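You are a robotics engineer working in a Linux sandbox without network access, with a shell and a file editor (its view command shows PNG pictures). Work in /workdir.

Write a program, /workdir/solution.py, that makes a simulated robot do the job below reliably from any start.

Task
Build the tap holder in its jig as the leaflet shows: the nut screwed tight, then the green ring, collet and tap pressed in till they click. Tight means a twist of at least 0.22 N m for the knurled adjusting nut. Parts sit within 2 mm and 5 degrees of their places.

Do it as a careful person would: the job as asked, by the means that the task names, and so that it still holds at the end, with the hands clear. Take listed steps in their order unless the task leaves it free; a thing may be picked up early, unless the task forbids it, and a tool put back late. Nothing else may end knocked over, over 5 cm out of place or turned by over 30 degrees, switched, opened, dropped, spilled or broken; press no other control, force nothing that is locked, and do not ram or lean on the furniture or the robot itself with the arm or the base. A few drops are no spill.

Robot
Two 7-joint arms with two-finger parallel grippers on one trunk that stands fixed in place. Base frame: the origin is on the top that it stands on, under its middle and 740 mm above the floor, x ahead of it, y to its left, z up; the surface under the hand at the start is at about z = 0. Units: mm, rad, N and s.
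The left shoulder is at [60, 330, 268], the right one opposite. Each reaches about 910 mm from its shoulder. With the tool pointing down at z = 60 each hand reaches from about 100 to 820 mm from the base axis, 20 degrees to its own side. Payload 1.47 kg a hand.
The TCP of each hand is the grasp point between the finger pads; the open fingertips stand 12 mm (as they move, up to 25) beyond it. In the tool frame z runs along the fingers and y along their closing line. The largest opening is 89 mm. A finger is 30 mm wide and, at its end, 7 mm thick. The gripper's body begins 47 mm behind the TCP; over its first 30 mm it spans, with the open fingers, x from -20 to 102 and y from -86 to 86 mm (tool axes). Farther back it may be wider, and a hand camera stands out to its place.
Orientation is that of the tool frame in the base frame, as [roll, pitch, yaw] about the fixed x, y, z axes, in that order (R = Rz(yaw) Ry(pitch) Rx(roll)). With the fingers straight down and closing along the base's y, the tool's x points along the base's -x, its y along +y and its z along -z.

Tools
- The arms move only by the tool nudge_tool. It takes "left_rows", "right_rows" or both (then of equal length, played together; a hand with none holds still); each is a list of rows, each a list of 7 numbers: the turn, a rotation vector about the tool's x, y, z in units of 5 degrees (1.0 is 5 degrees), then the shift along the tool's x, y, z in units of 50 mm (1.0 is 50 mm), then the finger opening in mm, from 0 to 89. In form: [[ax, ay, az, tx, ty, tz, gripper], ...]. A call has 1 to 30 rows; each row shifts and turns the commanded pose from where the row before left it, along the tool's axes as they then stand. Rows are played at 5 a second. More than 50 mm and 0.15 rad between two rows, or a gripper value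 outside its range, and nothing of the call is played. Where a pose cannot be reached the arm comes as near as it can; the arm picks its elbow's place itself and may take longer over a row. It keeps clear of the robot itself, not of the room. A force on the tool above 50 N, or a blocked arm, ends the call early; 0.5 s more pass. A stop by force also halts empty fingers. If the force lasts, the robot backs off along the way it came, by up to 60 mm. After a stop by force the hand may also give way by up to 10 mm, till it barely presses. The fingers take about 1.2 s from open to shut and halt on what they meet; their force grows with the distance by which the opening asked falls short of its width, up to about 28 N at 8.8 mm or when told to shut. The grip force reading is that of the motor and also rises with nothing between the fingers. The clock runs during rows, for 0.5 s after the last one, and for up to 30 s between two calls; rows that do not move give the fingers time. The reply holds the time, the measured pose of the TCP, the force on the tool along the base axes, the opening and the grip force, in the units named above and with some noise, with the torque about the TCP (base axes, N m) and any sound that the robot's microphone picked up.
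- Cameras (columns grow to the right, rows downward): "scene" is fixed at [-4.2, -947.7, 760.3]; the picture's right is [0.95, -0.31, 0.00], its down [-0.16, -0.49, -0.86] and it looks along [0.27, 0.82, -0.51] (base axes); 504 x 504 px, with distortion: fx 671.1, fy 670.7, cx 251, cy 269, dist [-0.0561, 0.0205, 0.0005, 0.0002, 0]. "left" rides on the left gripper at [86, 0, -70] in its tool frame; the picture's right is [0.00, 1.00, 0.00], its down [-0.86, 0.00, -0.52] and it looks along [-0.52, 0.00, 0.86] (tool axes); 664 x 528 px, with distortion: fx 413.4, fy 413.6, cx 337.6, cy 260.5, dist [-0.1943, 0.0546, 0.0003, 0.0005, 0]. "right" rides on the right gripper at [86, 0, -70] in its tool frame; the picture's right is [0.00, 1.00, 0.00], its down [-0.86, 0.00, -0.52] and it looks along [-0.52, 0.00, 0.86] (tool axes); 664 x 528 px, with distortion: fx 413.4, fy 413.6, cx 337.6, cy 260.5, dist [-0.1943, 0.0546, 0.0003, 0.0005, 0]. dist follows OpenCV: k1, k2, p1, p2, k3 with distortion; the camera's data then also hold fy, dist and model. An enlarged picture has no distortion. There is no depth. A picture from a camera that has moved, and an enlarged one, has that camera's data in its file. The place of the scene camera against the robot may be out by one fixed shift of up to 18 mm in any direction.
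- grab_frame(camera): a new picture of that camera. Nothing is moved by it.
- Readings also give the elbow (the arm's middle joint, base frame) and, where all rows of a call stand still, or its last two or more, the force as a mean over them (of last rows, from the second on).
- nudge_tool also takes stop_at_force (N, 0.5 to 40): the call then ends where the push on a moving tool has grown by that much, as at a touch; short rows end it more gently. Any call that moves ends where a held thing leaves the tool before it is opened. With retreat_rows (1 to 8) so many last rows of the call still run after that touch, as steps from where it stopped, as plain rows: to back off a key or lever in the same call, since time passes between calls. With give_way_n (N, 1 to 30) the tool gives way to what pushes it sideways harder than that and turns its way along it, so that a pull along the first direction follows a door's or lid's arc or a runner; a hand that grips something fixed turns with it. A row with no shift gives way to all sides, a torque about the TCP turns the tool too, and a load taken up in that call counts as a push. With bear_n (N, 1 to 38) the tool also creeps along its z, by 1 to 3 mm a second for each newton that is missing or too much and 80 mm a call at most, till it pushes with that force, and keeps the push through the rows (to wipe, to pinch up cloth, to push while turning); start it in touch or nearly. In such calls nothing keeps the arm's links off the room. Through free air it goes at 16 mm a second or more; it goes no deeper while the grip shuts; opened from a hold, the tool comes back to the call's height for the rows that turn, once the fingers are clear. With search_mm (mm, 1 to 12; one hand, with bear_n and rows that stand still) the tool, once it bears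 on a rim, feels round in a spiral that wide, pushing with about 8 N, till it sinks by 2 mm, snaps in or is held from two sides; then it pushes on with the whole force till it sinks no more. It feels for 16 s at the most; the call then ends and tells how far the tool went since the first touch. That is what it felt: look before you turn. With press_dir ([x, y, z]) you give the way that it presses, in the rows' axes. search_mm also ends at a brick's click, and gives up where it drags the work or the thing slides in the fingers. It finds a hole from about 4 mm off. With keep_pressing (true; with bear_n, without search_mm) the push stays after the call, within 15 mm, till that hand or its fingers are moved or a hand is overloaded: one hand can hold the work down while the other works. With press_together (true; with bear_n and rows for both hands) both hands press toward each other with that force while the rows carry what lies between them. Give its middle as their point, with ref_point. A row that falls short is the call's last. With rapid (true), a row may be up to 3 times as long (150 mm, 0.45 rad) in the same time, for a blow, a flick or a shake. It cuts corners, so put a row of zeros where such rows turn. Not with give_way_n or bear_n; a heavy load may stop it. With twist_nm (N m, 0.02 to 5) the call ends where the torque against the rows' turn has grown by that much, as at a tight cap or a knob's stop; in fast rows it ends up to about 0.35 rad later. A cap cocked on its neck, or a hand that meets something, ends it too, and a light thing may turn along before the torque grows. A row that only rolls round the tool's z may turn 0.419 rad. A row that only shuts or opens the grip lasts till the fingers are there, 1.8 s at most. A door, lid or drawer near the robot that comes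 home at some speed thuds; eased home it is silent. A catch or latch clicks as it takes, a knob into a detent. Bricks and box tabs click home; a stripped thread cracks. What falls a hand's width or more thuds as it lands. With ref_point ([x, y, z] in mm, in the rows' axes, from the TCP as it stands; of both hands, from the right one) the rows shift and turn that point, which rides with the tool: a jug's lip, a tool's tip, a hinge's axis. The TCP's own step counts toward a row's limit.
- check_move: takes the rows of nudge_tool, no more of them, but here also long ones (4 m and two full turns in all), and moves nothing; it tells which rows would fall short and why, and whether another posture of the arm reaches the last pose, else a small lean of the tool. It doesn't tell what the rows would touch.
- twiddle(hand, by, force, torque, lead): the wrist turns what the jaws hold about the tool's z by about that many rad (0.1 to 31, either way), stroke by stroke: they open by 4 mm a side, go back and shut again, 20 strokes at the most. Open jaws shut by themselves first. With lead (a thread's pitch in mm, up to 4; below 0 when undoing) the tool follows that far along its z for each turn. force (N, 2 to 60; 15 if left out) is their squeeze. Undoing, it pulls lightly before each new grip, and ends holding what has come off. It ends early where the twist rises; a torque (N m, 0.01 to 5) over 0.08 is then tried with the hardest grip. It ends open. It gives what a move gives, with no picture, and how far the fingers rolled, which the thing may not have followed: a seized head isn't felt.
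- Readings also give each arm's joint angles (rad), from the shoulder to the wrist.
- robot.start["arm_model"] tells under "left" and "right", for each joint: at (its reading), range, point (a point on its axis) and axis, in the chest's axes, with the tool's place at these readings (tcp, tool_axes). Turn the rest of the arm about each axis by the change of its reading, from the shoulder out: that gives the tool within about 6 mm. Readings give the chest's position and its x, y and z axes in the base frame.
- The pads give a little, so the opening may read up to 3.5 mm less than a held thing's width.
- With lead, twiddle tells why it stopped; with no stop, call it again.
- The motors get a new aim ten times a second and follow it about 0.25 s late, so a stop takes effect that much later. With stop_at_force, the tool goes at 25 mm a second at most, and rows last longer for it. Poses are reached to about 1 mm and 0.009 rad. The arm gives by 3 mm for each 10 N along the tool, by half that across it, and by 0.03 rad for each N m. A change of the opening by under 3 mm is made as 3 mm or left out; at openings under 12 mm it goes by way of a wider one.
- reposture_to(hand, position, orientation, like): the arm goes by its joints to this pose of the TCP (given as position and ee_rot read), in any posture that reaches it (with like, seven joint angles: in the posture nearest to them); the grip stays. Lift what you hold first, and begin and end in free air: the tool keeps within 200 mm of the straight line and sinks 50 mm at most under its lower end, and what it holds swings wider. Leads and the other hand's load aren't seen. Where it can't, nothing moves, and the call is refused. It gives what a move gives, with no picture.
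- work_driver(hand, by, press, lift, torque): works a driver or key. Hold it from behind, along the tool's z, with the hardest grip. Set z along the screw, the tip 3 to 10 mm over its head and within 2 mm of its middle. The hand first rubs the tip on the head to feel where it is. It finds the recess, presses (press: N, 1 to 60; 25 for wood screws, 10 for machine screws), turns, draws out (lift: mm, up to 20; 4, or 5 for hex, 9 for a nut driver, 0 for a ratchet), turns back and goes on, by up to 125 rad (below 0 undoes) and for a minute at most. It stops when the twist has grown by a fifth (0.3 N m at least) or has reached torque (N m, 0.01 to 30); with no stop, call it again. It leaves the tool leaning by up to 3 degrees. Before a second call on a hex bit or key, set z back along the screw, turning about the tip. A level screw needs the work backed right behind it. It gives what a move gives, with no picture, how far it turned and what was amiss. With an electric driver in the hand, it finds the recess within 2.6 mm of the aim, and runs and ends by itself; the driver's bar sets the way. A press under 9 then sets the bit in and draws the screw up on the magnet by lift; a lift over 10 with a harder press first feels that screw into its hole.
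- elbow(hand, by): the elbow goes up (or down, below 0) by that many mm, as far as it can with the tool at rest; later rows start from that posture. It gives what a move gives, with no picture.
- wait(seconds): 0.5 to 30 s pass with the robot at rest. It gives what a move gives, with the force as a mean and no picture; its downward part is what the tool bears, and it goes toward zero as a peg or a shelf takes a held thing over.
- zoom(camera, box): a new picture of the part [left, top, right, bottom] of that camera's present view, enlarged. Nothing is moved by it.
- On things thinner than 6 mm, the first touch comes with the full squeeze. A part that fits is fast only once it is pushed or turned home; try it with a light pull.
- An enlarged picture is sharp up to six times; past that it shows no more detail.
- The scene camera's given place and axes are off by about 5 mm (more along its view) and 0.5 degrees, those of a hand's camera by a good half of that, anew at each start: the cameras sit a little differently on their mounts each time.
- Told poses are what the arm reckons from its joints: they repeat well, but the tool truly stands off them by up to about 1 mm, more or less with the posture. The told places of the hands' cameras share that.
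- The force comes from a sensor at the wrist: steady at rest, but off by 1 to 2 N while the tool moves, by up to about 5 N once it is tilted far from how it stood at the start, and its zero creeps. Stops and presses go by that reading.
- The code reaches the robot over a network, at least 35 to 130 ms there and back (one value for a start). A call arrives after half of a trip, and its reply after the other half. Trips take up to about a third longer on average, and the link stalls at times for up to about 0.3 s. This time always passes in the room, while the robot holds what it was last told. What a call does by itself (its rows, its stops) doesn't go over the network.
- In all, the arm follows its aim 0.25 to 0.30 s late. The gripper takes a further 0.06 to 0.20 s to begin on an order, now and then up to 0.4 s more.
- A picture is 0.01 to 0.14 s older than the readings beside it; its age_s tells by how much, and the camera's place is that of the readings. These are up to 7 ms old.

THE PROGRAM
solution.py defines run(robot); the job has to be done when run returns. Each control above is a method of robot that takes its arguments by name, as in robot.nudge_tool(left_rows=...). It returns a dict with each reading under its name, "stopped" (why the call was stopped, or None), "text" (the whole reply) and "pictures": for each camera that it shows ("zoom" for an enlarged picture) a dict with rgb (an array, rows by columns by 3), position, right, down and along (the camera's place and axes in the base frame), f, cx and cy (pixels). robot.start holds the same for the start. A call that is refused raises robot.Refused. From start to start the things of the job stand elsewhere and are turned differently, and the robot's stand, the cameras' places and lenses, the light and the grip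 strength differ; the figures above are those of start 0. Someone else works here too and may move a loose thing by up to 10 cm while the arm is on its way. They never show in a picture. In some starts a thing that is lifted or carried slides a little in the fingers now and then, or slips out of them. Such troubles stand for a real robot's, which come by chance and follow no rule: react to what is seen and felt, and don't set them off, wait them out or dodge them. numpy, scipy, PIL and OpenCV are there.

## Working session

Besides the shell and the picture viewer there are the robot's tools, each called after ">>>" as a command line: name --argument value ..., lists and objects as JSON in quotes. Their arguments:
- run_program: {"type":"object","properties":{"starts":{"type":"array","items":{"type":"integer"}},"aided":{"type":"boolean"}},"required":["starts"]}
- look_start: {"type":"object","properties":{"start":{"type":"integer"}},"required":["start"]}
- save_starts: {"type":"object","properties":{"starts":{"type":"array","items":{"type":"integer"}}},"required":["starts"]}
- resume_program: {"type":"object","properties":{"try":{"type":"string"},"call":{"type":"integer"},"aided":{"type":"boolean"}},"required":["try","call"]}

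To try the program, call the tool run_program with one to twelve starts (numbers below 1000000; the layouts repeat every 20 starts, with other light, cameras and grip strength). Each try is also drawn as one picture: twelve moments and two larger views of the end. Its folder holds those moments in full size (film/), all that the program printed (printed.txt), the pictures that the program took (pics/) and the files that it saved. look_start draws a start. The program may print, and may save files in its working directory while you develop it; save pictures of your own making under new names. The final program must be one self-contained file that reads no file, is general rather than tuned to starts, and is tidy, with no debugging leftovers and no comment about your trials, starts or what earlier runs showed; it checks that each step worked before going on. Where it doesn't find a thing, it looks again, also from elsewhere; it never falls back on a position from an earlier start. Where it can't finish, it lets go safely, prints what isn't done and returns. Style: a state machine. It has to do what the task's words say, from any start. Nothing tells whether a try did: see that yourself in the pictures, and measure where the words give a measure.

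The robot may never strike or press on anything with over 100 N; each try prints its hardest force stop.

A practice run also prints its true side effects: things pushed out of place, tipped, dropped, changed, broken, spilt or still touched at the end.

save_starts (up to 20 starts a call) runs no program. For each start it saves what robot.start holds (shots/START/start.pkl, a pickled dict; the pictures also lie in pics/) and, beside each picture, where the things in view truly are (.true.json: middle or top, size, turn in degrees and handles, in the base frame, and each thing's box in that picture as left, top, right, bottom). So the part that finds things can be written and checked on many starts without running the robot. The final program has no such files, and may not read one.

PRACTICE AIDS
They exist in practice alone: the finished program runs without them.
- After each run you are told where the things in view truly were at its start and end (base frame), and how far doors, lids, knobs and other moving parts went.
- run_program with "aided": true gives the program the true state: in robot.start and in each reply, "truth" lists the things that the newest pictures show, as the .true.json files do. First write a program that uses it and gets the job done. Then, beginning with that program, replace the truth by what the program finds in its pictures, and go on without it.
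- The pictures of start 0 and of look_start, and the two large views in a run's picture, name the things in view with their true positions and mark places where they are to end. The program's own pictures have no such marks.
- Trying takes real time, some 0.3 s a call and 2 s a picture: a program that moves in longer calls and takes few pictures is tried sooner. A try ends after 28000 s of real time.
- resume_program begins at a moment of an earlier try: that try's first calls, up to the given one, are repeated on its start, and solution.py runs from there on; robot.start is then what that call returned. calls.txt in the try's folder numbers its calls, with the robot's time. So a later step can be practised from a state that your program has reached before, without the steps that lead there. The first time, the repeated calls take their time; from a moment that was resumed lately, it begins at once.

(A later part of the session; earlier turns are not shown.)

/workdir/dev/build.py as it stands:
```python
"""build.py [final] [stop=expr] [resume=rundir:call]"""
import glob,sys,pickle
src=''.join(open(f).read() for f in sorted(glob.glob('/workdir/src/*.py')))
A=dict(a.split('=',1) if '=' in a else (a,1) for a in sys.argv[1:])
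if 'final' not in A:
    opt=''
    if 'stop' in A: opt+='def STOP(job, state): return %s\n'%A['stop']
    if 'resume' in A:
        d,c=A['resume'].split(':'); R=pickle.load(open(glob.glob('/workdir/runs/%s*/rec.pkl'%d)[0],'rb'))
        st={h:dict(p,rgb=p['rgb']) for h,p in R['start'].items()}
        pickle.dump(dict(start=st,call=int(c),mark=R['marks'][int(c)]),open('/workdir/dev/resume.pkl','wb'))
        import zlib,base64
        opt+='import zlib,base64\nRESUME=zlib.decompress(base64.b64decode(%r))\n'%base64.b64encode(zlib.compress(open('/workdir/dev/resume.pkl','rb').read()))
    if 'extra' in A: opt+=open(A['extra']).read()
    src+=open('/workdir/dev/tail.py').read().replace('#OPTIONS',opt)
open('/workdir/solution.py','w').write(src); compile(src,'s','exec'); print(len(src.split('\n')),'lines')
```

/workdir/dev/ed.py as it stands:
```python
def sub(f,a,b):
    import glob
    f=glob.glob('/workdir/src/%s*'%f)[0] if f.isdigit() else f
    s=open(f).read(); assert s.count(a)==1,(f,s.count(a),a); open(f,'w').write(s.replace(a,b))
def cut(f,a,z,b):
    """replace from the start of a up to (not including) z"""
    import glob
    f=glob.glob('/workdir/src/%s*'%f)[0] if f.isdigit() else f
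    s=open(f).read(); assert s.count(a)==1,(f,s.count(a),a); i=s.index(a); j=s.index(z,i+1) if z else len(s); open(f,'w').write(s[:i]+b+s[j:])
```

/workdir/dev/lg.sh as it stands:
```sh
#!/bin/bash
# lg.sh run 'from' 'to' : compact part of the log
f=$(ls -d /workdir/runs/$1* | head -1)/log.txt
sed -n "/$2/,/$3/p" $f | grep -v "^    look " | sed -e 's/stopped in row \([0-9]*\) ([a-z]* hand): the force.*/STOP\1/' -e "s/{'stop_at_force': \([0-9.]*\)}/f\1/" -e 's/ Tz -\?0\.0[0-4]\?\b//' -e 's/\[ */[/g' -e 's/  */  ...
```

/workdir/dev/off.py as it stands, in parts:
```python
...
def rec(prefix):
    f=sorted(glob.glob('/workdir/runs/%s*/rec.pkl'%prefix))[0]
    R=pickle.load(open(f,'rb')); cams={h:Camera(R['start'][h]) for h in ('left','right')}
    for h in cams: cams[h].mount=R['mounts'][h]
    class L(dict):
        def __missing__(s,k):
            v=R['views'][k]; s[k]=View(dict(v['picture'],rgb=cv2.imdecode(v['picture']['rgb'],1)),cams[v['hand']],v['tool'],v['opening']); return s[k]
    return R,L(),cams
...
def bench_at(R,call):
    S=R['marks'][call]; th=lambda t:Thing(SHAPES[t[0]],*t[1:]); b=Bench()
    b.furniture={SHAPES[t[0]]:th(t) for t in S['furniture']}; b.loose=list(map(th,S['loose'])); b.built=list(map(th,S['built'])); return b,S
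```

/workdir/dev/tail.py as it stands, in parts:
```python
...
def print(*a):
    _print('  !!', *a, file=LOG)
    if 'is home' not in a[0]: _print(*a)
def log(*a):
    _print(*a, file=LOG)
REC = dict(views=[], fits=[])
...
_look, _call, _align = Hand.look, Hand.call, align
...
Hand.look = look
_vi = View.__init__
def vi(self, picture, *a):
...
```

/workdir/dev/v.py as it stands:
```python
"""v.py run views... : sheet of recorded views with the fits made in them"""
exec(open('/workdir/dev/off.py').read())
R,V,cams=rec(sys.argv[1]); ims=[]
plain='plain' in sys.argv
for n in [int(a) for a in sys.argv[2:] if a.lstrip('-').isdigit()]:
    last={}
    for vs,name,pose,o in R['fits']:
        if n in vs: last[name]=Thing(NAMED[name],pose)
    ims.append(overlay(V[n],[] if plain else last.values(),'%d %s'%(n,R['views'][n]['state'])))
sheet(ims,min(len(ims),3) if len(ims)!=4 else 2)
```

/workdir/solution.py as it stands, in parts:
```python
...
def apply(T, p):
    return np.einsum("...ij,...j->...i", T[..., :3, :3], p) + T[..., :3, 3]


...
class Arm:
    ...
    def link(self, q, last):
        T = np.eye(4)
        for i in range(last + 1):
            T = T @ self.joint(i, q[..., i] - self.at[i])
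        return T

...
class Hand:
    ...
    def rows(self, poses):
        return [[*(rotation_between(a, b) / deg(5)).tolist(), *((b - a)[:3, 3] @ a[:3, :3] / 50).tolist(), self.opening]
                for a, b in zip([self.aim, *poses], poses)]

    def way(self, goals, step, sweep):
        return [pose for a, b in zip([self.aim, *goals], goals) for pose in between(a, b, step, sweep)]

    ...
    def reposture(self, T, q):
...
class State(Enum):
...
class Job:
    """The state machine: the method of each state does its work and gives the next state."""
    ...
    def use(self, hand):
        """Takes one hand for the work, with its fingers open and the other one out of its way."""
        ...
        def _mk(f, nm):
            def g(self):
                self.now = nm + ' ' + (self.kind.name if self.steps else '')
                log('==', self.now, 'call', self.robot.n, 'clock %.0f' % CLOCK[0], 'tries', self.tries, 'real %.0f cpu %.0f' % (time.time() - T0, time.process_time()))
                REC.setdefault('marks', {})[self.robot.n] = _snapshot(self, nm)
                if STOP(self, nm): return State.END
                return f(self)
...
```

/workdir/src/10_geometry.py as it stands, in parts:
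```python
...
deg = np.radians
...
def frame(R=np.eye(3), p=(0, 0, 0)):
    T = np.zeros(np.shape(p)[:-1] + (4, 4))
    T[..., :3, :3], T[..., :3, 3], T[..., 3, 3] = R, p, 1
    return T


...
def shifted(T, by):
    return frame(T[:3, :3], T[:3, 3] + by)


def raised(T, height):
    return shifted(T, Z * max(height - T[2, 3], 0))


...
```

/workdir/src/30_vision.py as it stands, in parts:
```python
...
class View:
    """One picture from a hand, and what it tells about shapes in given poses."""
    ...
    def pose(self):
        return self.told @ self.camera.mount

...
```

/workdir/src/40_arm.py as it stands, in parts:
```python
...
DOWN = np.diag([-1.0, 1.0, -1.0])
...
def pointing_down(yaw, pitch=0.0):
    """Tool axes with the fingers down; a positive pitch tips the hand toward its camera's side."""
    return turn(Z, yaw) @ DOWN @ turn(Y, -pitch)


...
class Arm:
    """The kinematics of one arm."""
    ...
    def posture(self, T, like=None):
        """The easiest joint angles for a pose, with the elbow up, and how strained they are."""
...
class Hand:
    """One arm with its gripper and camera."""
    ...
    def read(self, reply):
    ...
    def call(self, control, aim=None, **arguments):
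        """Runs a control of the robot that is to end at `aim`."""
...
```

```bash
cd /workdir && grep -n "missed" runs/020_start43/log.txt | head -2; sed -n '/== GRASP wave spring call 3[6-9]/,/missed/p' runs/020_start43/log.txt | tail -14 | cut -c1-260; sed -n '483,487p' runs/020_start43/calls.txt | cut -c1-600; echo; dev/lg.sh 020_start44 '== FIND collet' '== FIND collet call 609' | grep -v "^ #[0-9]* [lr] n" | head -40
```

```text
455:  !! the fingers missed the wave spring
481:  !! the fingers missed the wave spring
== GRASP wave spring call 377 clock 535 tries 1 real 597 cpu 56
    grasp [ 251.2 -263.9   41.5] r[  0.   0. 180.] lean 0 hold [ 0.   0.  21.8] open 58 t3.2
    #378 540s r nudge n2 [ 268.7 -231.8  200.4] r[   0.1    0.  -120. ] w88.8 F [-0.6 -0.6 -0.5] Tz -0.02 q7 -0.6   
    #379 541s r repos n0 [ 251.4 -263.8  199.9] r[  0.2   0.  179.7] w88.8 F [-0.3 -0.3 -0.6] Tz -0.01 q7 0.1   
    #381 543s r nudge n3 [ 250.7 -264.    88.1] r[  0.2  -0.2 179.9] w88.8 F [-0.4 -0.1 -0.5] Tz 0.0 q7 0.1   
    #383 544s r nudge n1 [ 251.5 -264.2   88.2] r[  0.2   0.  179.9] w58.1 F [-0.5 -0.5 -0.4] Tz 0.0 q7 0.1   
    look 42 right
      fit wave spring [ 250.8 -264.1   21.6] ax[0.01 0.01 1.  ] (0.88 0.94) moved [-0.46 -0.2  -0.21]
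    #385 546s r nudge n3 [ 250.3 -264.5   55.5] r[  0.2  -0.1 179.9] w58.1 F [-0.6 -0.3 -0.4] Tz -0.01 q7 0.1   
    #386 547s r nudge n1 [ 250.6 -264.4   55.9] r[  0.2   0.  179.9] w58.1 F [-0.6 -0.2 -0.5] Tz -0.01 q7 0.1   
    #387 548s r nudge n3 [ 250.7 -264.5   52.2] r[  0.2  -0.1 179.9] w58.1 F [-1.1 -0.5 -0.5] Tz -0.01 q7 0.1 {'stop_at_force': 6.0}  
  !! the fingers missed the wave spring
483 651.8 s nudge_tool
484 652.6 s nudge_tool
485 653.5 s nudge_tool
486 654.9 s nudge_tool

== FIND collet call 568 clock 871 tries 1 real 1119 cpu 69
 #571 r repos n0 [272.9 -236.6 199.7] r[-0.1 0.1 -179.9] w89.0 F [0. 0.3 0.1] 
 #576 r repos n0 [267.3 -179.4 200.3] r[-0.1 -12.2 -120. ] w89.0 F [0.8 0.5 0.1] 
 fit collet [233. -242.3 11.5] ax[-0.89 0.46 0. ] (0.73 0.52) moved [0.01 0.01 0.05]
 make_out collet [233. -242.3 11.5] ax[-0.89 0.46 0. ] (0.73 0.52) t1.0
== GRASP collet call 579 clock 881 tries 1 real 1128 cpu 71
 grasp [217.3 -234.1 29.5] r[0. 56.9 152.5] lean 33 hold [2.6 0. 36.8] open 38 t0.1
== FIND collet call 579 clock 881 tries 2 real 1129 cpu 71
 #581 r repos n0 [150.3 -680. 400. ] r[-0. -0.2 135.2] w89.0 F [0.1 0.3 0.1] 
 #583 l repos n0 [272.4 -241.9 199.8] r[0. 0. 179.9] w88.3 F [-0.6 0.1 -0.3] 
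 REFUSED reposture_to it found no way there; nothing moved
 REFUSED reposture_to it found no way there; nothing moved
 #590 l repos n0 [232.5 -280.2 340.5] r[-0.1 -0.1 89.9] w88.3 F [-0.3 0. 0. ] 
 check: left hand would fall short: row 1 (row 1: the arm would meet the other arm; short by 176.0 mm and 0.0 rad; no clear posture reaches the last pose from here; it does wi
 REFUSED reposture_to it found no way there; nothing moved
 REFUSED reposture_to it found no way there; nothing moved
 REFUSED reposture_to it found no way there; nothing moved
 REFUSED reposture_to it found no way there; nothing moved
 #592 l repos n0 [266.1 -185.6 200. ] r[-0.2 -12.1 -120. ] w88.3 F [-0.5 -0.3 0.1] 
 fit collet [232.6 -242. 10.7] ax[-0.89 0.46 0.01] (0.69 0.55) moved [0.03 0. 0.1 ]
 make_out collet [232.6 -242. 10.7] ax[-0.89 0.46 0.01] (0.69 0.55) t0.7
== GRASP collet call 595 clock 905 tries 2 real 1147 cpu 72
 grasp [217.9 -234.4 31.3] r[0. -34.5 -27.4] lean 55 hold [-13.9 0. 34.7] open 38 t0.0
 REFUSED reposture_to it found no way there; nothing moved
 #598 l repos n0 [189.2 -220.4 419.1] r[0.4 -34.5 -27.6] w88.3 F [-0.1 0.2 0.3] 
 check: left hand would fall short: row 1 (row 1: the arm would meet the other arm; short by 313.0 mm and 0.0 rad; another posture of the arm reaches the last pose)
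== FIND collet call 599 clock 915 tries 3 real 1152 cpu 72
 #600 l repos n0 [149.8 680.1 399.3] r[-0.1 0.1 -135. ] w88.3 F [-0.7 -0.2 -0.1] 
 #601 r repos n0 [265.3 -222.8 200.2] r[-0. -0.2 -150. ] w89.0 F [0.4 0.1 0.3] 
 #606 r repos n0 [289.6 -275. 200.1] r[-0. -12.2 149.8] w89.0 F [0.1 0.3 0.4] 
 fit collet [233.1 -241.9 11.7] ax[-0.89 0.46 0. ] (0.70 0.47) moved [0.02 0. 0.03]
 make_out collet [233.1 -241.9 11.7] ax[-0.89 0.46 0. ] (0.70 0.47) t0.7
== GRASP collet call 609 clock 927 tries 3 real 1162 cpu 73
 grasp [217.5 -233.7 29.7] r[0. 56.7 152.5] lean 33 hold [2.6 0. 36.8] open 38 t0.0
== FIND collet call 609 clock 927 tries 4 real 1162 cpu 74
== FIND collet call 628 clock 959 tries 5 real 1182 cpu 75
 #629 l repos n0 [149.6 680.4 399.6] r[0.2 -0.2 -134.8] w88.3 F [-0.2 -0.1 0.1] 
 #630 r repos n0 [266.1 -223.1 199.8] r[-0.1 0. -149.8] w89.0 F [0.2 0. 0.4] 
 #635 r repos n0 [289.8 -274.3 200.1] r[0.1 -12.1 149.7] w89.0 F [-0.1 0.3 0.4] 
 fit collet [232.7 -242.2 11.5] ax[-0.89 0.46 0.01] (0.75 0.45) moved [0. -0. 0.01]
```

```bash
cd /workdir && grep -n "fit size2[0-9] \|fit size120" runs/020_start46/log.txt | cut -c1-120 | sed -n '9,40p'; N=70 dev/lg.sh 020_start46 '== SET_DOWN adj' 'mounts' | grep -v "^ #[0-9]* [lr] repos" | grep -v "^ #[0-9]* [lr] n[1-3] "; grep -n "look" runs/020_start46/log.txt | tail -22 | tr '\n' ' '
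```

```text
73:      fit size120 [349.    1.   25.5] ax[ 0. -0.  1.] (0.78 0.62) moved [-0.03 -0.01  0.03]
74:      fit size120 [352.5   1.   25.9] ax[-0.  0.  1.] (0.68 0.85) moved [ 0.   -0.01  0.01]
75:      fit size120 [349.9   0.9  26.9] ax[-0.  0.  1.] (0.74 0.58) moved [-0.19 -0.01  0.18]
76:      fit size120 [349.9   0.5  26.3] ax[-0. -0.  1.] (0.70 0.70) moved [-0.04 -0.02  0.08]
77:      fit size120 [353.4   1.1  24.3] ax[-0.  0.  1.] (0.80 0.89) moved [0.02 0.15 0.31]
78:      fit size120 [354.4   1.6  25.7] ax[-0. -0.  1.] (0.75 0.91) moved [0.02 0.06 0.29]
119:      fit size120 [351.5   0.6  23. ] ax[0. 0. 1.] (0.67 0.80) moved [0.93 0.34 0.04]
196:      fit size26 [350.7   0.   63. ] ax[-0. -0.  1.] (0.83 0.93) moved [-0.84 -0.53 -0.02]
255:      fit size26 [350.7   0.7  63. ] ax[0. 0. 1.] (0.82 0.93) moved [-0.78  0.11  0.01]
305:      fit size26 [351.5  -0.   63. ] ax[ 0. -0.  1.] (0.82 0.93) moved [ 0.02 -0.56 -0.03]
361:      fit size26 [349.6  -0.5  63. ] ax[ 0. -0.  1.] (0.80 0.94) moved [-1.87 -1.04  0.  ]
417:      fit size26 [350.8   0.2  63. ] ax[ 0. -0.  1.] (0.85 0.77) moved [-0.75 -0.4   0.01]
473:      fit size26 [350.   -0.4  63. ] ax[ 0. -0.  1.] (0.81 0.95) moved [-1.53 -0.92  0.  ]
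530:      fit size26 [350.4  -0.4  63. ] ax[-0. -0.  1.] (0.84 0.87) moved [-1.11 -0.91  0.02]
587:      fit size26 [351.4   0.7  63. ] ax[0. 0. 1.] (0.57 0.78) moved [-0.15  0.12 -0.01]
599:      fit size26 [351.4   0.5  63. ] ax[ 0. -0.  1.] (0.55 0.74) moved [-0.15 -0.06 -0.01]
607:      fit size26 [351.6   0.8  63. ] ax[ 0. -0.  1.] (0.56 0.78) moved [ 0.05  0.26 -0.01]
615:      fit size26 [351.4   0.5  63. ] ax[ 0. -0.  1.] (0.55 0.76) moved [-0.13 -0.03 -0.  ]
625:      fit size26 [351.5   0.4  63. ] ax[0. 0. 1.] (0.56 0.80) moved [-0.05 -0.15  0.01]
637:      fit size26 [351.6   0.8  63. ] ax[-0.  0.  1.] (0.58 0.79) moved [ 0.13  0.25 -0.01]
== SET_DOWN adjusting nut call 542 clock 715 tries 1 real 850 cpu 73
 hold [-1.63 0.35 21.05] [0.06 0.01 -1. ] was [-1.27 0.41 21.26] [0.06 0.01 -1. ] [0.69 0.63 0.25 0.31 0.34]
 #545 r n18 [456. -335.2 45.6] r[0.5 3.4 -149.8] w43.2 F [-0.2 0.4 -1.2] 
 carry True t0.2
 hold [-2.41 0.25 21.42] [0.07 0. -1. ] was [-1.63 0.35 21.05] [0.06 0.01 -1. ] [0.73 0.68 0.31 0.29 0.24]
 #548 r n6 [455.9 -334.9 26.5] r[-0. 3.8 -149.9] w43.2 F [-0.3 0.3 -1.2] f5.0 
 #549 r n9 [455.8 -334.8 25.2] r[-0. 3.9 -149.9] w43.2 F [0.3 0.1 -0.4] f3.0 STOP4
 #550 r n8 [455.7 -334.7 25.2] r[-0. 3.8 -149.9] w43.2 F [0. 0.2 -0.1] f3.0 STOP3
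 #552 r n4 [453.2 -336.2 71.4] r[-0. 3.8 -149.9] w58.5 F [-0.2 0.1 -0.3] 
== FIND adjusting nut call 552 clock 728 tries 2 real 867 cpu 74
 #554 r n4 [452.5 -336.6 200.7] r[0.1 4. -149.9] w88.5 F [0. 0. 0.1] 
 fit adjusting nut [456.7 -334.9 6.4] ax[-0.01 0. 1. ] (0.81 0.35) moved [0. -0. 0.01]
 make_out adjusting nut [456.7 -334.9 6.4] ax[-0.01 0. 1. ] (0.81 0.35) t0.6
== GRASP adjusting nut call 563 clock 738 tries 2 real 875 cpu 75
 grasp [456.7 -334.9 25.3] r[0. 0. 130.] lean 0 hold [0. 0. 24.9] open 60 t0.0
 #567 r n4 [456.6 -335.7 76.3] r[-0.1 0. 129.9] w88.5 F [0.1 0.1 -0.1] 
 fit adjusting nut [456.3 -334.8 6.1] ax[-0. -0. 1.] (0.75 0.33) moved [-0.43 0.11 -0.33]
 !! the adjusting nut seems to have moved
== FIND adjusting nut call 570 clock 744 tries 3 real 880 cpu 75
 #572 r n4 [455.9 -334.5 200. ] r[-0.2 0.1 129.9] w88.5 F [-0.3 0.3 -0.5] 
 fit adjusting nut [456.4 -334.8 6.2] ax[-0.01 0. 1. ] (0.81 0.34) moved [-0. 0. -0.]
 make_out None t0.5
 !! the adjusting nut isn't where it seemed to be
 spot adjusting nut None t1.6
 take_stock t1.8
 take_stock adjusting nut [204.1 -127.2 25.1] ax[-0.03 -0. 1. ] (0.76 0.65) t0.0
== FIND adjusting nut call 586 clock 761 tries 4 real 896 cpu 78
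 fit adjusting nut [204.5 -126.8 26.1] ax[0. 0. 1.] (0.29 0.01) moved [0.17 0.23 0.36]
 make_out None t0.2
 !! the adjusting nut isn't where it seemed to be
 spot adjusting nut adjusting nut [162.5 82.5 21.2] ax[0.07 -0.23 0.97] (0.00 0.00) t1.9
 take_stock adjusting nut [162.5 82.5 21.2] ax[0.07 -0.23 0.97] (0.00 0.00) t1.9
 take_stock adjusting nut [162.5 82.5 21.2] ax[0.07 -0.23 0.97] (0.00 0.00) t0.0
== FIND adjusting nut call 600 clock 775 tries 5 real 911 cpu 81
 fit adjusting nut [157.9 89.6 17.4] ax[-0.2 0.15 0.97] (0.34 0.15) moved [-0.11 0.19 -0.47]
597:    look 52 right 605:    look 53 right 613:    look 54 right 623:    look 55 right 635:    look 56 right 645:    look 57 right 649:    look 58 right 662:    look 59 right 666:    look 60 right 675:    look 61 right 683:    look 62 right 687:    look 63 right 693:    look 64 right 695:    look 65 right 702:    look 66 right 706:    look 67 right 712:    look 68 right 714:    look 69 right 723:    look 70 left 727:    look 71 left 733:    look 72 left 735:    look 73 left 
```

```bash
cd /workdir && sed -n '60,80p' runs/020_start46/log.txt | grep "fit\|look" | cut -c1-120 | head -3; grep -n "fit size120" runs/020_start46/log.txt | head -8 | cut -c1-120;  python3 dev/v.py 020_start46 52 53 60 61 48 16
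```

```text
    look 13 left
    look 14 left
    look 15 left
45:      fit size120 [348.4   1.   26.6] ax[-0. -0.  1.] (0.79 0.79) moved [-0.07  0.01  0.07]
46:      fit size120 [349.3   1.4  26.5] ax[-0.  0.  1.] (0.72 0.82) moved [-0.02  0.06  0.1 ]
47:      fit size120 [350.   -0.1  26.5] ax[-0.  0.  1.] (0.80 0.81) moved [ 0.01 -0.01  0.05]
48:      fit size120 [351.7  -1.   25.1] ax[ 0. -0.  1.] (0.77 0.54) moved [ 0.01 -0.    0.01]
49:      fit size120 [351.1   0.9  25.9] ax[0. 0. 1.] (0.80 0.69) moved [ 0. -0. -0.]
50:      fit size120 [351.1  -0.7  27.7] ax[-0. -0.  1.] (0.79 0.76) moved [ 0.07 -0.41  0.82]
51:      fit size120 [351.6  -0.5  27.6] ax[-0. -0.  1.] (0.80 0.90) moved [ 0.04 -0.05  0.42]
72:      fit size120 [351.5  -0.1  26.9] ax[0. 0. 1.] (0.77 0.73) moved [0.21 0.03 0.23]
```

View /workdir/view/a.png

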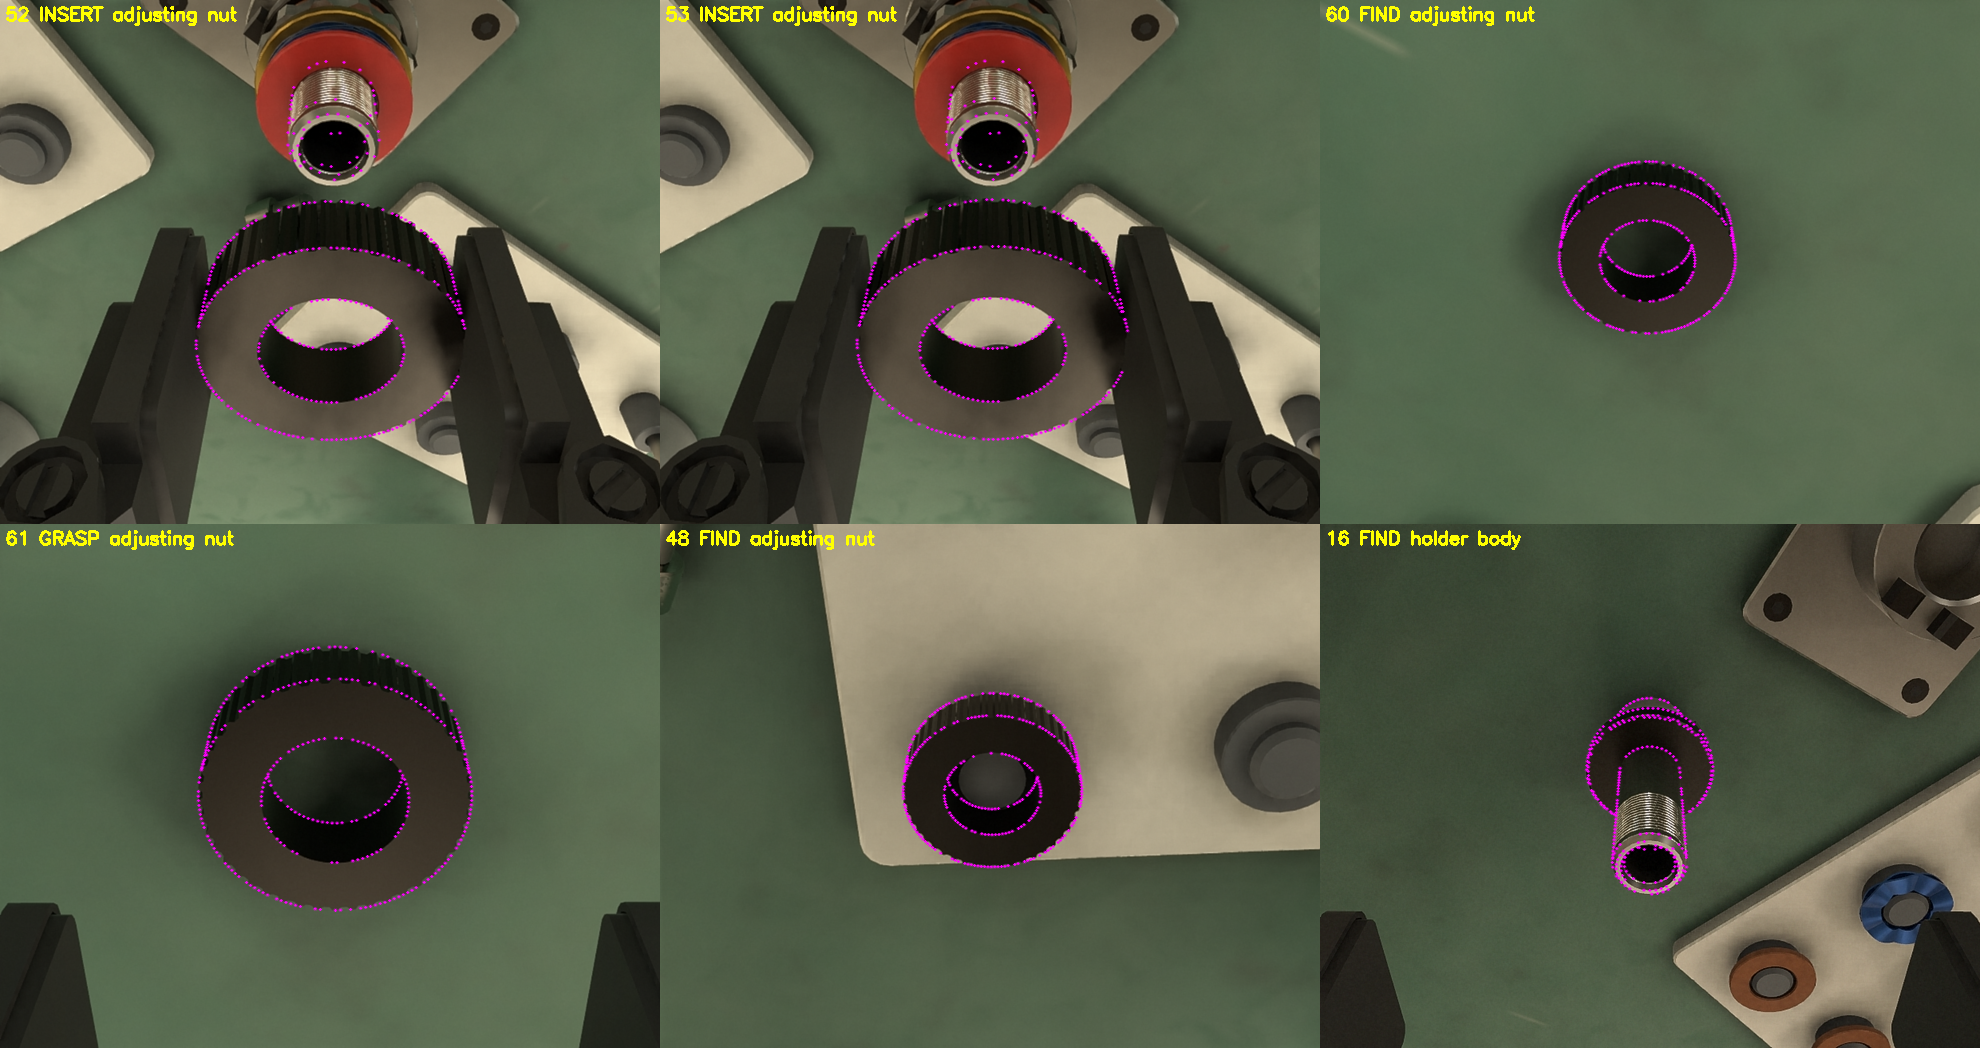

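```bash
cd /workdir && cat > dev/t.py <<'EOF'
exec(open('/workdir/dev/off.py').read())
R,V,cams=rec('020_start44'); b,S=bench_at(R,579)
arm=Arm(R['model']['arm_model']['right'],np.array(R['model']['chest position']))
print(arm.range.T)
T=frame(Rotation.from_euler('xyz',[0,56.9,152.5],degrees=True).as_matrix()@DOWN,(217.3,-234.1,29.5))
for d in (0,30,60,90): print(d,arm.posture(shifted(T,-T[:3,2]*d)))
P=shifted(T,-T[:3,2]*60)
for h in (100,140,200,270): print(h,arm.posture(raised(P,h)))
for z in (88,55,42):
  for yaw in (180,130): print(z,yaw,arm.posture(frame(pointing_down(deg(yaw)),(251,-264,z))))
EOF
python3 dev/t.py
python3 - <<'EOF'
exec(open('/workdir/dev/ed.py').read())
sub('/workdir/dev/tail.py',"_vi = View.__init__","""def call(self, control, aim=None, **k):
    try: _call(self, control, aim, **k)
    finally:
        if aim is not None and not self.stopped:
            off = self.pose[:3, 3] - aim[:3, 3]; REC.setdefault('offs', []).append((self.name, self.robot.n, aim, self.pose, self.q, control, len(k.get(self.name + '_rows', [])), 'stop_at_force' in k))
            if np.linalg.norm(off) > 2.5: log('      OFF', off.round(1), 'q', self.q, repr(self.robot.last['text'][-200:]) if np.linalg.norm(off) > 3 else '')
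Hand.call = call
_vi = View.__init__""")
EOF
python3 dev/build.py resume=020_start43:377 stop="job.robot.n>380"
```

```text
[[-3.05 -2.02 -3.05 -0.05 -3.05 -1.66 -3.05]
 [ 3.05  2.06  3.05  3.16  3.05  3.11  3.05]]
0 (array([ 0.1 , -0.4 ,  1.63,  3.09, -0.65,  0.72,  2.75]), np.float64(2.92059031423385))
30 (array([ 0.81, -0.13,  0.91,  3.03, -0.81,  1.04,  2.9 ]), np.float64(2.0811968432007486))
60 (array([ 1.23, -0.16,  0.6 ,  2.99, -0.67,  1.14,  2.85]), np.float64(1.4782709668233656))
90 (array([ 1.33, -0.2 ,  0.61,  2.94, -0.55,  1.22,  2.8 ]), np.float64(1.1290495512277006))
100 (array([ 1.5 , -0.37,  0.38,  3.01, -0.58,  1.28,  2.7 ]), np.float64(1.2302776080087083))
140 (array([ 1.54, -0.56,  0.37,  3.  , -0.51,  1.43,  2.55]), np.float64(1.1400001857513773))
200 (array([ 1.52, -0.78,  0.4 ,  2.93, -0.48,  1.62,  2.35]), np.float64(0.8520024971041438))
270 (array([ 1.46, -0.91,  0.41,  2.8 , -0.5 ,  1.78,  2.15]), np.float64(0.634369752279573))
88 180 (array([-0.08, -0.92,  0.58,  3.1 ,  0.57,  0.95, -0.05]), np.float64(1.3428343925962976))
88 130 (array([-0.05, -0.91,  0.54,  3.11,  0.53,  0.94,  0.85]), np.float64(1.348608013801186))
55 180 (array([-0.29, -0.88,  0.95,  3.11,  0.93,  0.9 , -0.25]), np.float64(1.9061244088909306))
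55 130 (array([-0.32, -0.91,  0.98,  3.1 ,  0.96,  0.93,  0.6 ]), np.float64(2.0029279607399517))
42 180 (array([-0.34, -0.84,  1.05,  3.11,  1.03,  0.85, -0.3 ]), np.float64(2.066511746464829))
42 130 (array([-0.37, -0.87,  1.09,  3.1 ,  1.06,  0.89,  0.55]), np.float64(2.147067200411854))
1809 lines
```

>>> resume_program --try "020_start43" --call 377

```text
start 43: the program ran to its end; ended at 552 s after 15 calls; force stops 0; side effects: none; picture: runs/021_start43/film.png
truly, at the start (base frame, mm): holder body middle [168.0, 168.0, 48.0], turned -26.0 degrees; friction disc middle [431.0, 375.0, 22.0], turned -90.0 degrees; drive ring middle [355.0, 299.0, 25.0], turned -90.0 degrees; friction disc middle [355.0, 375.0, 22.0], turned -90.0 degrees; pressure plate middle [231.0, -191.0, 23.0], turned -75.0 degrees; wave spring middle [431.0, 299.0, 23.0], turned -90.0 degrees; wave spring middle [251.0, -264.0, 23.0], turned -75.0 degrees; slip washer middle [430.0, 223.0, 22.0], turned -90.0 degrees; knurled adjusting nut middle [212.0, -117.0, 26.0], turned -75.0 degrees; size ring middle [227.0, 47.0, 5.0], turned -85.0 degrees; tap collet middle [256.0, -72.0, 21.0], turned 151.0 degrees; machine tap middle [324.0, -245.0, 53.0], turned -75.0 degrees; fittings board middle [268.0, -181.0, 16.0], turned -75.0 degrees; leaflet middle [635.0, 170.0, 133.0], turned -77.0 degrees
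truly, at the end (base frame, mm): holder body middle [350.0, 50.0, 63.0], turned -90.0 degrees; friction disc middle [350.0, 49.0, 68.0], turned -91.0 degrees; drive ring middle [350.0, 49.0, 62.0], turned -90.0 degrees; friction disc middle [350.0, 49.0, 55.0], turned -91.0 degrees; pressure plate middle [350.0, 50.0, 73.0], turned -75.0 degrees; wave spring middle [350.0, 49.0, 78.0], turned -90.0 degrees; wave spring middle [251.0, -264.0, 23.0], turned -75.0 degrees; slip washer middle [430.0, 223.0, 22.0], turned -90.0 degrees; knurled adjusting nut middle [212.0, -117.0, 26.0], turned -75.0 degrees; size ring middle [227.0, 47.0, 5.0], turned -85.0 degrees; tap collet middle [255.0, -74.0, 21.0], turned -119.0 degrees; machine tap middle [324.0, -245.0, 53.0], turned -75.0 degrees; fittings board middle [268.0, -181.0, 16.0], turned -75.0 degrees; tap box middle [670.0, -370.0, 11.0], turned -86.0 degrees
the fingers missed the wave spring
```

```bash
cd /workdir && cat runs/021_start43/log.txt | cut -c1-420; cat dev/kin.py | head -30
```

```text
== GRASP wave spring call 377 clock 0 tries 1 real 654 cpu 1
    grasp [ 251.2 -263.9   41.5] r[  0.   0. 180.] lean 0 hold [ 0.   0.  21.8] open 58 t3.4
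    #378 539s r nudge n2 [ 269.1 -231.2  200.4] r[   0.1    0.  -120. ] w88.8 F [-0.5 -0.4 -0.5] Tz -0.01 q7 -0.6   
    #379 541s r repos n0 [ 251.3 -264.5  200.1] r[ -0.1   0.1 179.9] w88.8 F [-0.5 -0.5 -0.3] Tz -0.01 q7 0.0   
    #381 542s r nudge n3 [ 250.8 -264.4   87.7] r[  -0.1   -0.1 -179.8] w88.8 F [-0.6 -0.4 -0.3] Tz 0.0 q7 0.0   
    #383 544s r nudge n1 [ 251.  -264.1   87.7] r[  -0.1    0.1 -179.8] w58.1 F [-0.3 -0.5 -0.4] Tz 0.0 q7 0.0   
    look 0 right
      fit wave spring [ 250.8 -264.3   21.7] ax[0.02 0.   1.  ] (0.87 0.94) moved [-0.47 -0.35 -0.1 ]
    #385 545s r nudge n3 [ 250.3 -264.4   55.6] r[  -0.1    0.  -179.8] w58.1 F [-0.4 -0.2 -0.4] Tz 0.0 q7 0.1   
    #386 546s r nudge n1 [ 251.4 -264.2   55.7] r[  -0.1    0.  -179.8] w58.1 F [-0.4 -0.2 -0.2] Tz 0.0 q7 0.1   
    #387 547s r nudge n1 [ 249.9 -264.5   56.6] r[  -0.1    0.1 -179.8] w58.1 F [-0.5 -0.2 -0.5] Tz -0.01 q7 0.1   
    #388 548s r nudge n1 [ 251.5 -264.1   55.6] r[  -0.1    0.1 -179.8] w58.1 F [-0.7 -0.3 -0.4] Tz -0.01 q7 0.1   
    #389 549s r nudge n1 [ 250.7 -263.6   55.4] r[  -0.1    0.1 -179.8] w58.1 F [-0.7 -0.2 -0.5] Tz 0.0 q7 0.1   
    #390 550s r nudge n3 [ 250.6 -263.6   55.4] r[  -0.1    0.1 -179.8] w58.1 F [-0.9 -0.4 -0.5] Tz -0.01 q7 0.1 {'stop_at_force': 6.0}  
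      OFF [-0.1  0.6  9.1] q [ 0.08 -0.7   0.42  3.16  0.43  0.68  0.07] "ot's body; short by 3.0 mm and 0.0 rad)\nright joints allow a turn about the tool's z of: [0.0, -3.142]\nchest position: [0.1, 0.0, 268.0]\nchest axes: [[1.0, 0.0, 0.0], [0.0, 1.0, 0.0], [0.0, 0.0, 1.0]]"
  !! the fingers missed the wave spring
    #391 551s r nudge n1 [ 250.6 -263.6   55.4] r[  -0.1    0.1 -179.8] w58.1 F [-0.6 -0.3 -0.3] Tz 0.0 q7 0.1   
    #392 552s r nudge n4 [ 250.2 -264.2  101.2] r[  -0.2    0.1 -179.8] w58.1 F [-0.7  0.  -0.3] Tz -0.02 q7 0.1   
== FIND wave spring call 392 clock 552 tries 2 real 673 cpu 4
mounts [(array([-0.91, -1.06,  2.64]), array([ 0.01, -0.45, -0.1 ])), (array([ 3.9 , -1.44, -2.09]), array([-0.07, -0.03,  0.04]))]
import numpy as np
from scipy.spatial.transform import Rotation as Rot
def unit(v):
    v = np.asarray(v, float)
    return v / np.linalg.norm(v, axis=-1, keepdims=True)
def turn(axis, angle):
    return Rot.from_rotvec(np.multiply.outer(angle, axis)).as_matrix()
def frame(R, p):
    T = np.zeros(np.shape(p)[:-1] + (4, 4))
    T[..., :3, :3], T[..., :3, 3], T[..., 3, 3] = R, p, 1
    return T
def apply(T, p):
    return np.einsum('...ij,...j->...i', T[..., :3, :3], p) + T[..., :3, 3]
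def wrap(a): return (a + np.pi) % (2 * np.pi) - np.pi
def angle_about(axis, u, v):
    return np.arctan2(np.cross(u, v) @ axis, (u * v).sum(-1) - (u @ axis) * (v @ axis))
def two_turns(a, b, u, v, sign):
    """turn(a, s) turn(b, t) u = v, a square to b"""
    ka, kb = v @ a, u @ b
    with np.errstate(invalid='ignore'):
        kc = sign * np.sqrt((u * u).sum(-1) - ka ** 2 - kb ** 2)
    w = ka[:, None] * a + kb[:, None] * b + kc[:, None] * np.cross(a, b)
    return angle_about(a, w, v), angle_about(b, u, w)
class Arm:
    def __init__(self, model, chest):
        self.at = np.array(model['at']); self.range = np.array(model['range'])
        self.point = np.array(model['point']) + chest; self.axis = unit(model['axis'])
        self.home = frame(Rot.from_matrix(np.array(model['tool_axes']).T).as_matrix(), np.array(model['tcp']) + chest)
    def joint(self, i, angle):
        R = turn(self.axis[i], angle)
```

```bash
cd /workdir && grep -h "    grasp " runs/020_start46/log.txt | cut -c1-110; cat > dev/x_reach.py <<'EOF'
def _probe(self):
    h = self.hands[1]; self.use(h); arm = h.arm
    log('points', arm.point.round(0).tolist(), 'at', arm.at)
    for (x, y), pitch, yaw in [((251, -264), 0, 180), ((251, -264), 0, 0), ((251, -264), 0, 90), ((200, -280), 0, 180), ((160, -160), 0, 180), ((150, 0), 0, 180), ((180, 0), 0, 180), ((180, 0), 0, 0), ((280, -264), 0, 180), ((217, -234), -57, 152), ((240, -234), -57, 180), ((300, -150), -57, 180), ((250, 0), -57, 180), ((250, 0), -57, 135), ((300, 0), -57, 180)]:
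        T = frame(pointing_down(deg(yaw), deg(pitch)), (x, y, 30))
        up = raised(T, 220); q = arm.posture(up, arm.posture(T)[0])[0] if arm.posture(T)[0] is not None else arm.posture(up)[0]
        ok = q is not None and h.reposture(up, q)
        q2, s = arm.posture(T)
        log('>>', x, y, pitch, yaw, 'repos', ok, h.q, 'goal q', q2, 'strain %.2f' % s, 'reach %.0f' % (np.linalg.norm(apply(arm.link(q2, 3), arm.point[4]) - arm.point[1]) if q2 is not None else 0))
        if ok:
            t = self.robot.check_move(right_rows=h.rows(h.way([T], 10, .1)))['text']; log('     ', t[:330].replace('\n', '|'))
    return State.END
Job.survey = _probe
EOF
python3 dev/build.py extra=dev/x_reach.py; sed -i 's/self.now = nm/self.now = nm/' solution.py
```

```text
    grasp [398.5 122.4  91.9] r[  0.   0. 180.] lean 0 hold [ 0.   0.  92.4] open 39 t0.2
    grasp [277.6 205.6  40.7] r[ 0.  0. 70.] lean 0 hold [ 0.   0.  20.8] open 60 t2.2
    grasp [180.8 159.9  40.4] r[   0.    0. -150.] lean 0 hold [ 0.   0.  20.7] open 65 t0.3
    grasp [202.3 235.7  41.6] r[  0. -12. 130.] lean 12 hold [10.4  0.  20.8] open 60 t3.2
    grasp [ 207.9 -203.    40.6] r[   0.    0. -170.] lean 0 hold [ 0.   0.  20.9] open 63 t0.8
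    grasp [252.3 133.8  41.5] r[  0.   0. 130.] lean 0 hold [ 0.   0.  21.8] open 58 t4.0
    grasp [ 206.  -281.9   43.2] r[   0.  -12. -150.] lean 12 hold [10.6  0.  21.7] open 58 t3.6
    grasp [227.1  62.5  41.2] r[ 0.  0. 30.] lean 0 hold [ 0.   0.  21.4] open 60 t2.4
    grasp [ 204.9 -126.8   40.9] r[   0.    0. -170.] lean 0 hold [ 0.   0.  20.9] open 60 t2.0
    grasp [ 456.7 -334.9   25.3] r[  0.   0. 130.] lean 0 hold [ 0.   0.  24.9] open 60 t0.0
1819 lines
```

>>> run_program --starts '[41]'

```text
start 41: the program ran to its end; ended at 41 s after 31 calls; force stops 0; side effects: none; picture: runs/022_start41/film.png
truly, at the start (base frame, mm): holder body middle [217.0, -25.0, 48.0], turned -139.0 degrees; friction disc middle [329.0, 234.0, 22.0], turned -79.0 degrees; drive ring middle [269.0, 145.0, 25.0], turned -79.0 degrees; friction disc middle [254.0, 219.0, 22.0], turned -79.0 degrees; pressure plate middle [327.0, -231.0, 23.0], turned -89.0 degrees; wave spring middle [343.0, 159.0, 23.0], turned -79.0 degrees; wave spring middle [328.0, -307.0, 23.0], turned -89.0 degrees; slip washer middle [358.0, 85.0, 22.0], turned -79.0 degrees; knurled adjusting nut middle [326.0, -156.0, 26.0], turned -89.0 degrees; size ring middle [352.0, -403.0, 5.0], turned -80.0 degrees; machine tap middle [404.0, -306.0, 53.0], turned -89.0 degrees; leaflet middle [616.0, -5.0, 133.0], turned -90.0 degrees; ring board middle [306.0, 152.0, 13.0], turned -79.0 degrees; tap box middle [670.0, -470.0, 11.0], turned -86.0 degrees; fittings board middle [365.0, -231.0, 16.0], turned -89.0 degrees; tap box middle [715.0, -480.0, 11.0], turned -93.0 degrees
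truly, at the end (base frame, mm): holder body middle [217.0, -25.0, 48.0], turned -139.0 degrees; friction disc middle [329.0, 234.0, 22.0], turned -79.0 degrees; drive ring middle [269.0, 145.0, 25.0], turned -79.0 degrees; friction disc middle [254.0, 219.0, 22.0], turned -79.0 degrees; pressure plate middle [327.0, -231.0, 23.0], turned -89.0 degrees; wave spring middle [343.0, 159.0, 23.0], turned -79.0 degrees; wave spring middle [328.0, -307.0, 23.0], turned -89.0 degrees; slip washer middle [358.0, 85.0, 22.0], turned -79.0 degrees; knurled adjusting nut middle [326.0, -156.0, 26.0], turned -89.0 degrees; machine tap middle [404.0, -306.0, 53.0], turned -89.0 degrees; ring board middle [306.0, 152.0, 13.0], turned -79.0 degrees; fittings board middle [365.0, -231.0, 16.0], turned -89.0 degrees; leaflet middle [616.0, -5.0, 133.0], turned -90.0 degrees
```

```bash
cd /workdir && grep -v "^    #\|check:" runs/022_start41/log.txt | sed 's/  */ /g' | cut -c1-300
```

```text
points [[60.0, -330.0, 268.0], [60.0, -330.0, 268.0], [22.0, -246.0, 546.0], [70.0, -262.0, 558.0], [390.0, -400.0, 515.0], [390.0, -400.0, 515.0], [459.0, -433.0, 418.0]] at [-1.15 -0.32 0.8 2.15 0.24 1.23 2.68]
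>> 251 -264 0 180 repos True [-0.37 -1.2 0.5 2.79 0.46 1.51 -0.2 ] goal q [-0.41 -0.79 1.16 3.1 1.12 0.81 -0.35] strain 2.22 reach 152
 every row is in reach
>> 251 -264 0 0 repos True [ 0.99 -1.17 -0.47 2.79 -0.43 1.49 -2.31] goal q [ 1.03 -0.74 -1.1 3.11 -1.07 0.75 -2.15] strain 2.43 reach 150
 every row is in reach
>> 251 -264 0 90 repos True [-0.35 -1.19 0.49 2.79 0.46 1.5 1.39] goal q [-0.37 -0.75 1.11 3.1 1.08 0.76 1.25] strain 2.21 reach 150
 every row is in reach
 REFUSED reposture_to it found no way there; nothing moved
 OFF [50.9 16.3 -0.3] q [-0.35 -1.19 0.49 2.79 0.46 1.5 1.39] 'every row is in reach'
>> 200 -280 0 180 repos False [-0.35 -1.19 0.49 2.79 0.46 1.5 1.39] goal q [-0.93 -0.27 1.02 2.9 -2.58 -0.45 2.7 ] strain 5.46 reach 210
>> 160 -160 0 180 repos True [ 0.23 -1.28 0.56 2.79 0.53 1.58 0.41] goal q [ 0.25 -0.95 1.26 3.1 1.23 0.96 0.3 ] strain 2.69 reach 151
 every row is in reach
>> 150 0 0 180 repos True [ 1.36 -0.42 -0.05 2.48 -0.02 1.09 1.32] goal q [ 1.55 0.02 -0.24 2.71 0.01 0.41 1.3 ] strain 0.44 reach 266
 every row is in reach
>> 180 0 0 180 repos True [ 0.97 -0.4 0.22 2.45 0.1 1.08 1.13] goal q [ 0.93 0.05 0.29 2.68 -0.03 0.42 1.25] strain 0.23 reach 275
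 every row is in reach
>> 180 0 0 0 repos True [ 1.15 -0.39 0.07 2.45 0.03 1.09 -1.95] goal q [ 1.03 0.05 0.19 2.68 -0.02 0.42 -1.9 ] strain 0.29 reach 276
 every row is in reach
>> 280 -264 0 180 repos True [ 0.22 -0.91 0.06 2.77 0.05 1.28 0.24] goal q [ 0.23 -0.35 0.08 3.09 0.07 0.41 0.25] strain 0.97 reach 154
 every row is in reach
>> 217 -234 -57 152 repos True [ 1.05 -1.22 0.71 3.05 -0.32 1.44 1.83] goal q [ 0.09 -0.4 1.64 3.08 -0.65 0.73 2.75] strain 2.89 reach 156
 right hand would fall short: row 17, 18, 19 (row 17: the arm would meet the robot's body; short by 9.0 mm and 0.0 rad; no clear posture reaches the last pose from here; it does with the tool turned by [-0.175, -0.122, -0.157] rad about the base axes)
 REFUSED reposture_to it found no way there; nothing moved
 OFF [-22.9 0.1 -0.4] q [ 1.05 -1.22 0.71 3.05 -0.32 1.44 1.83] "7: the arm would meet the robot's body; short by 9.0 mm and 0.0 rad; no clear posture reaches the last pose from here; it does with the tool turned by [-0.175, -0.122, -0.157] rad about the base axes)"
>> 240 -234 -57 180 repos False [ 1.05 -1.22 0.71 3.05 -0.32 1.44 1.83] goal q [ 2.77 0.87 -0.1 3.08 1.91 -0.34 0.9 ] strain 5.80 reach 157
>> 300 -150 -57 180 repos True [ 1.17 -1.03 0.01 3.09 -1.17 0.99 1.83] goal q [ 0.65 0.05 0.5 2.97 -1.91 0.97 3. ] strain 2.92 reach 189
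 every row is in reach
>> 250 0 -57 180 repos True [ 1.85 -0.31 -0.29 2.6 -1.19 1.26 2.24] goal q [ 1.82 0.32 -0.32 2.56 -1.41 0.91 2.8 ] strain 1.49 reach 308
 right hand would fall short: row 18, 19 (row 18: the arm would meet the robot's body; short by 10.0 mm and 0.0 rad; no clear posture reaches the last pose from here; it does with the tool turned by [0.14, 0.0, 0.227] rad about the base axes)
 REFUSED reposture_to it found no way there; nothing moved
>> 250 0 -57 135 repos False [ 1.85 -0.31 -0.29 2.6 -1.19 1.26 2.24] goal q [ 1.46 0.56 -0.01 2.08 -0.74 1.33 2.75] strain 0.73 reach 434
>> 300 0 -57 180 repos True [ 1.76 -0.31 -0.36 2.59 -1.3 1.15 2.19] goal q [ 1.59 0.32 -0.25 2.54 -1.57 0.88 2.8 ] strain 1.49 reach 316
 every row is in reach
mounts [(array([0., 0., 0.]), array([0., 0., 0.])), (array([0., 0., 0.]), array([0., 0., 0.]))]
```

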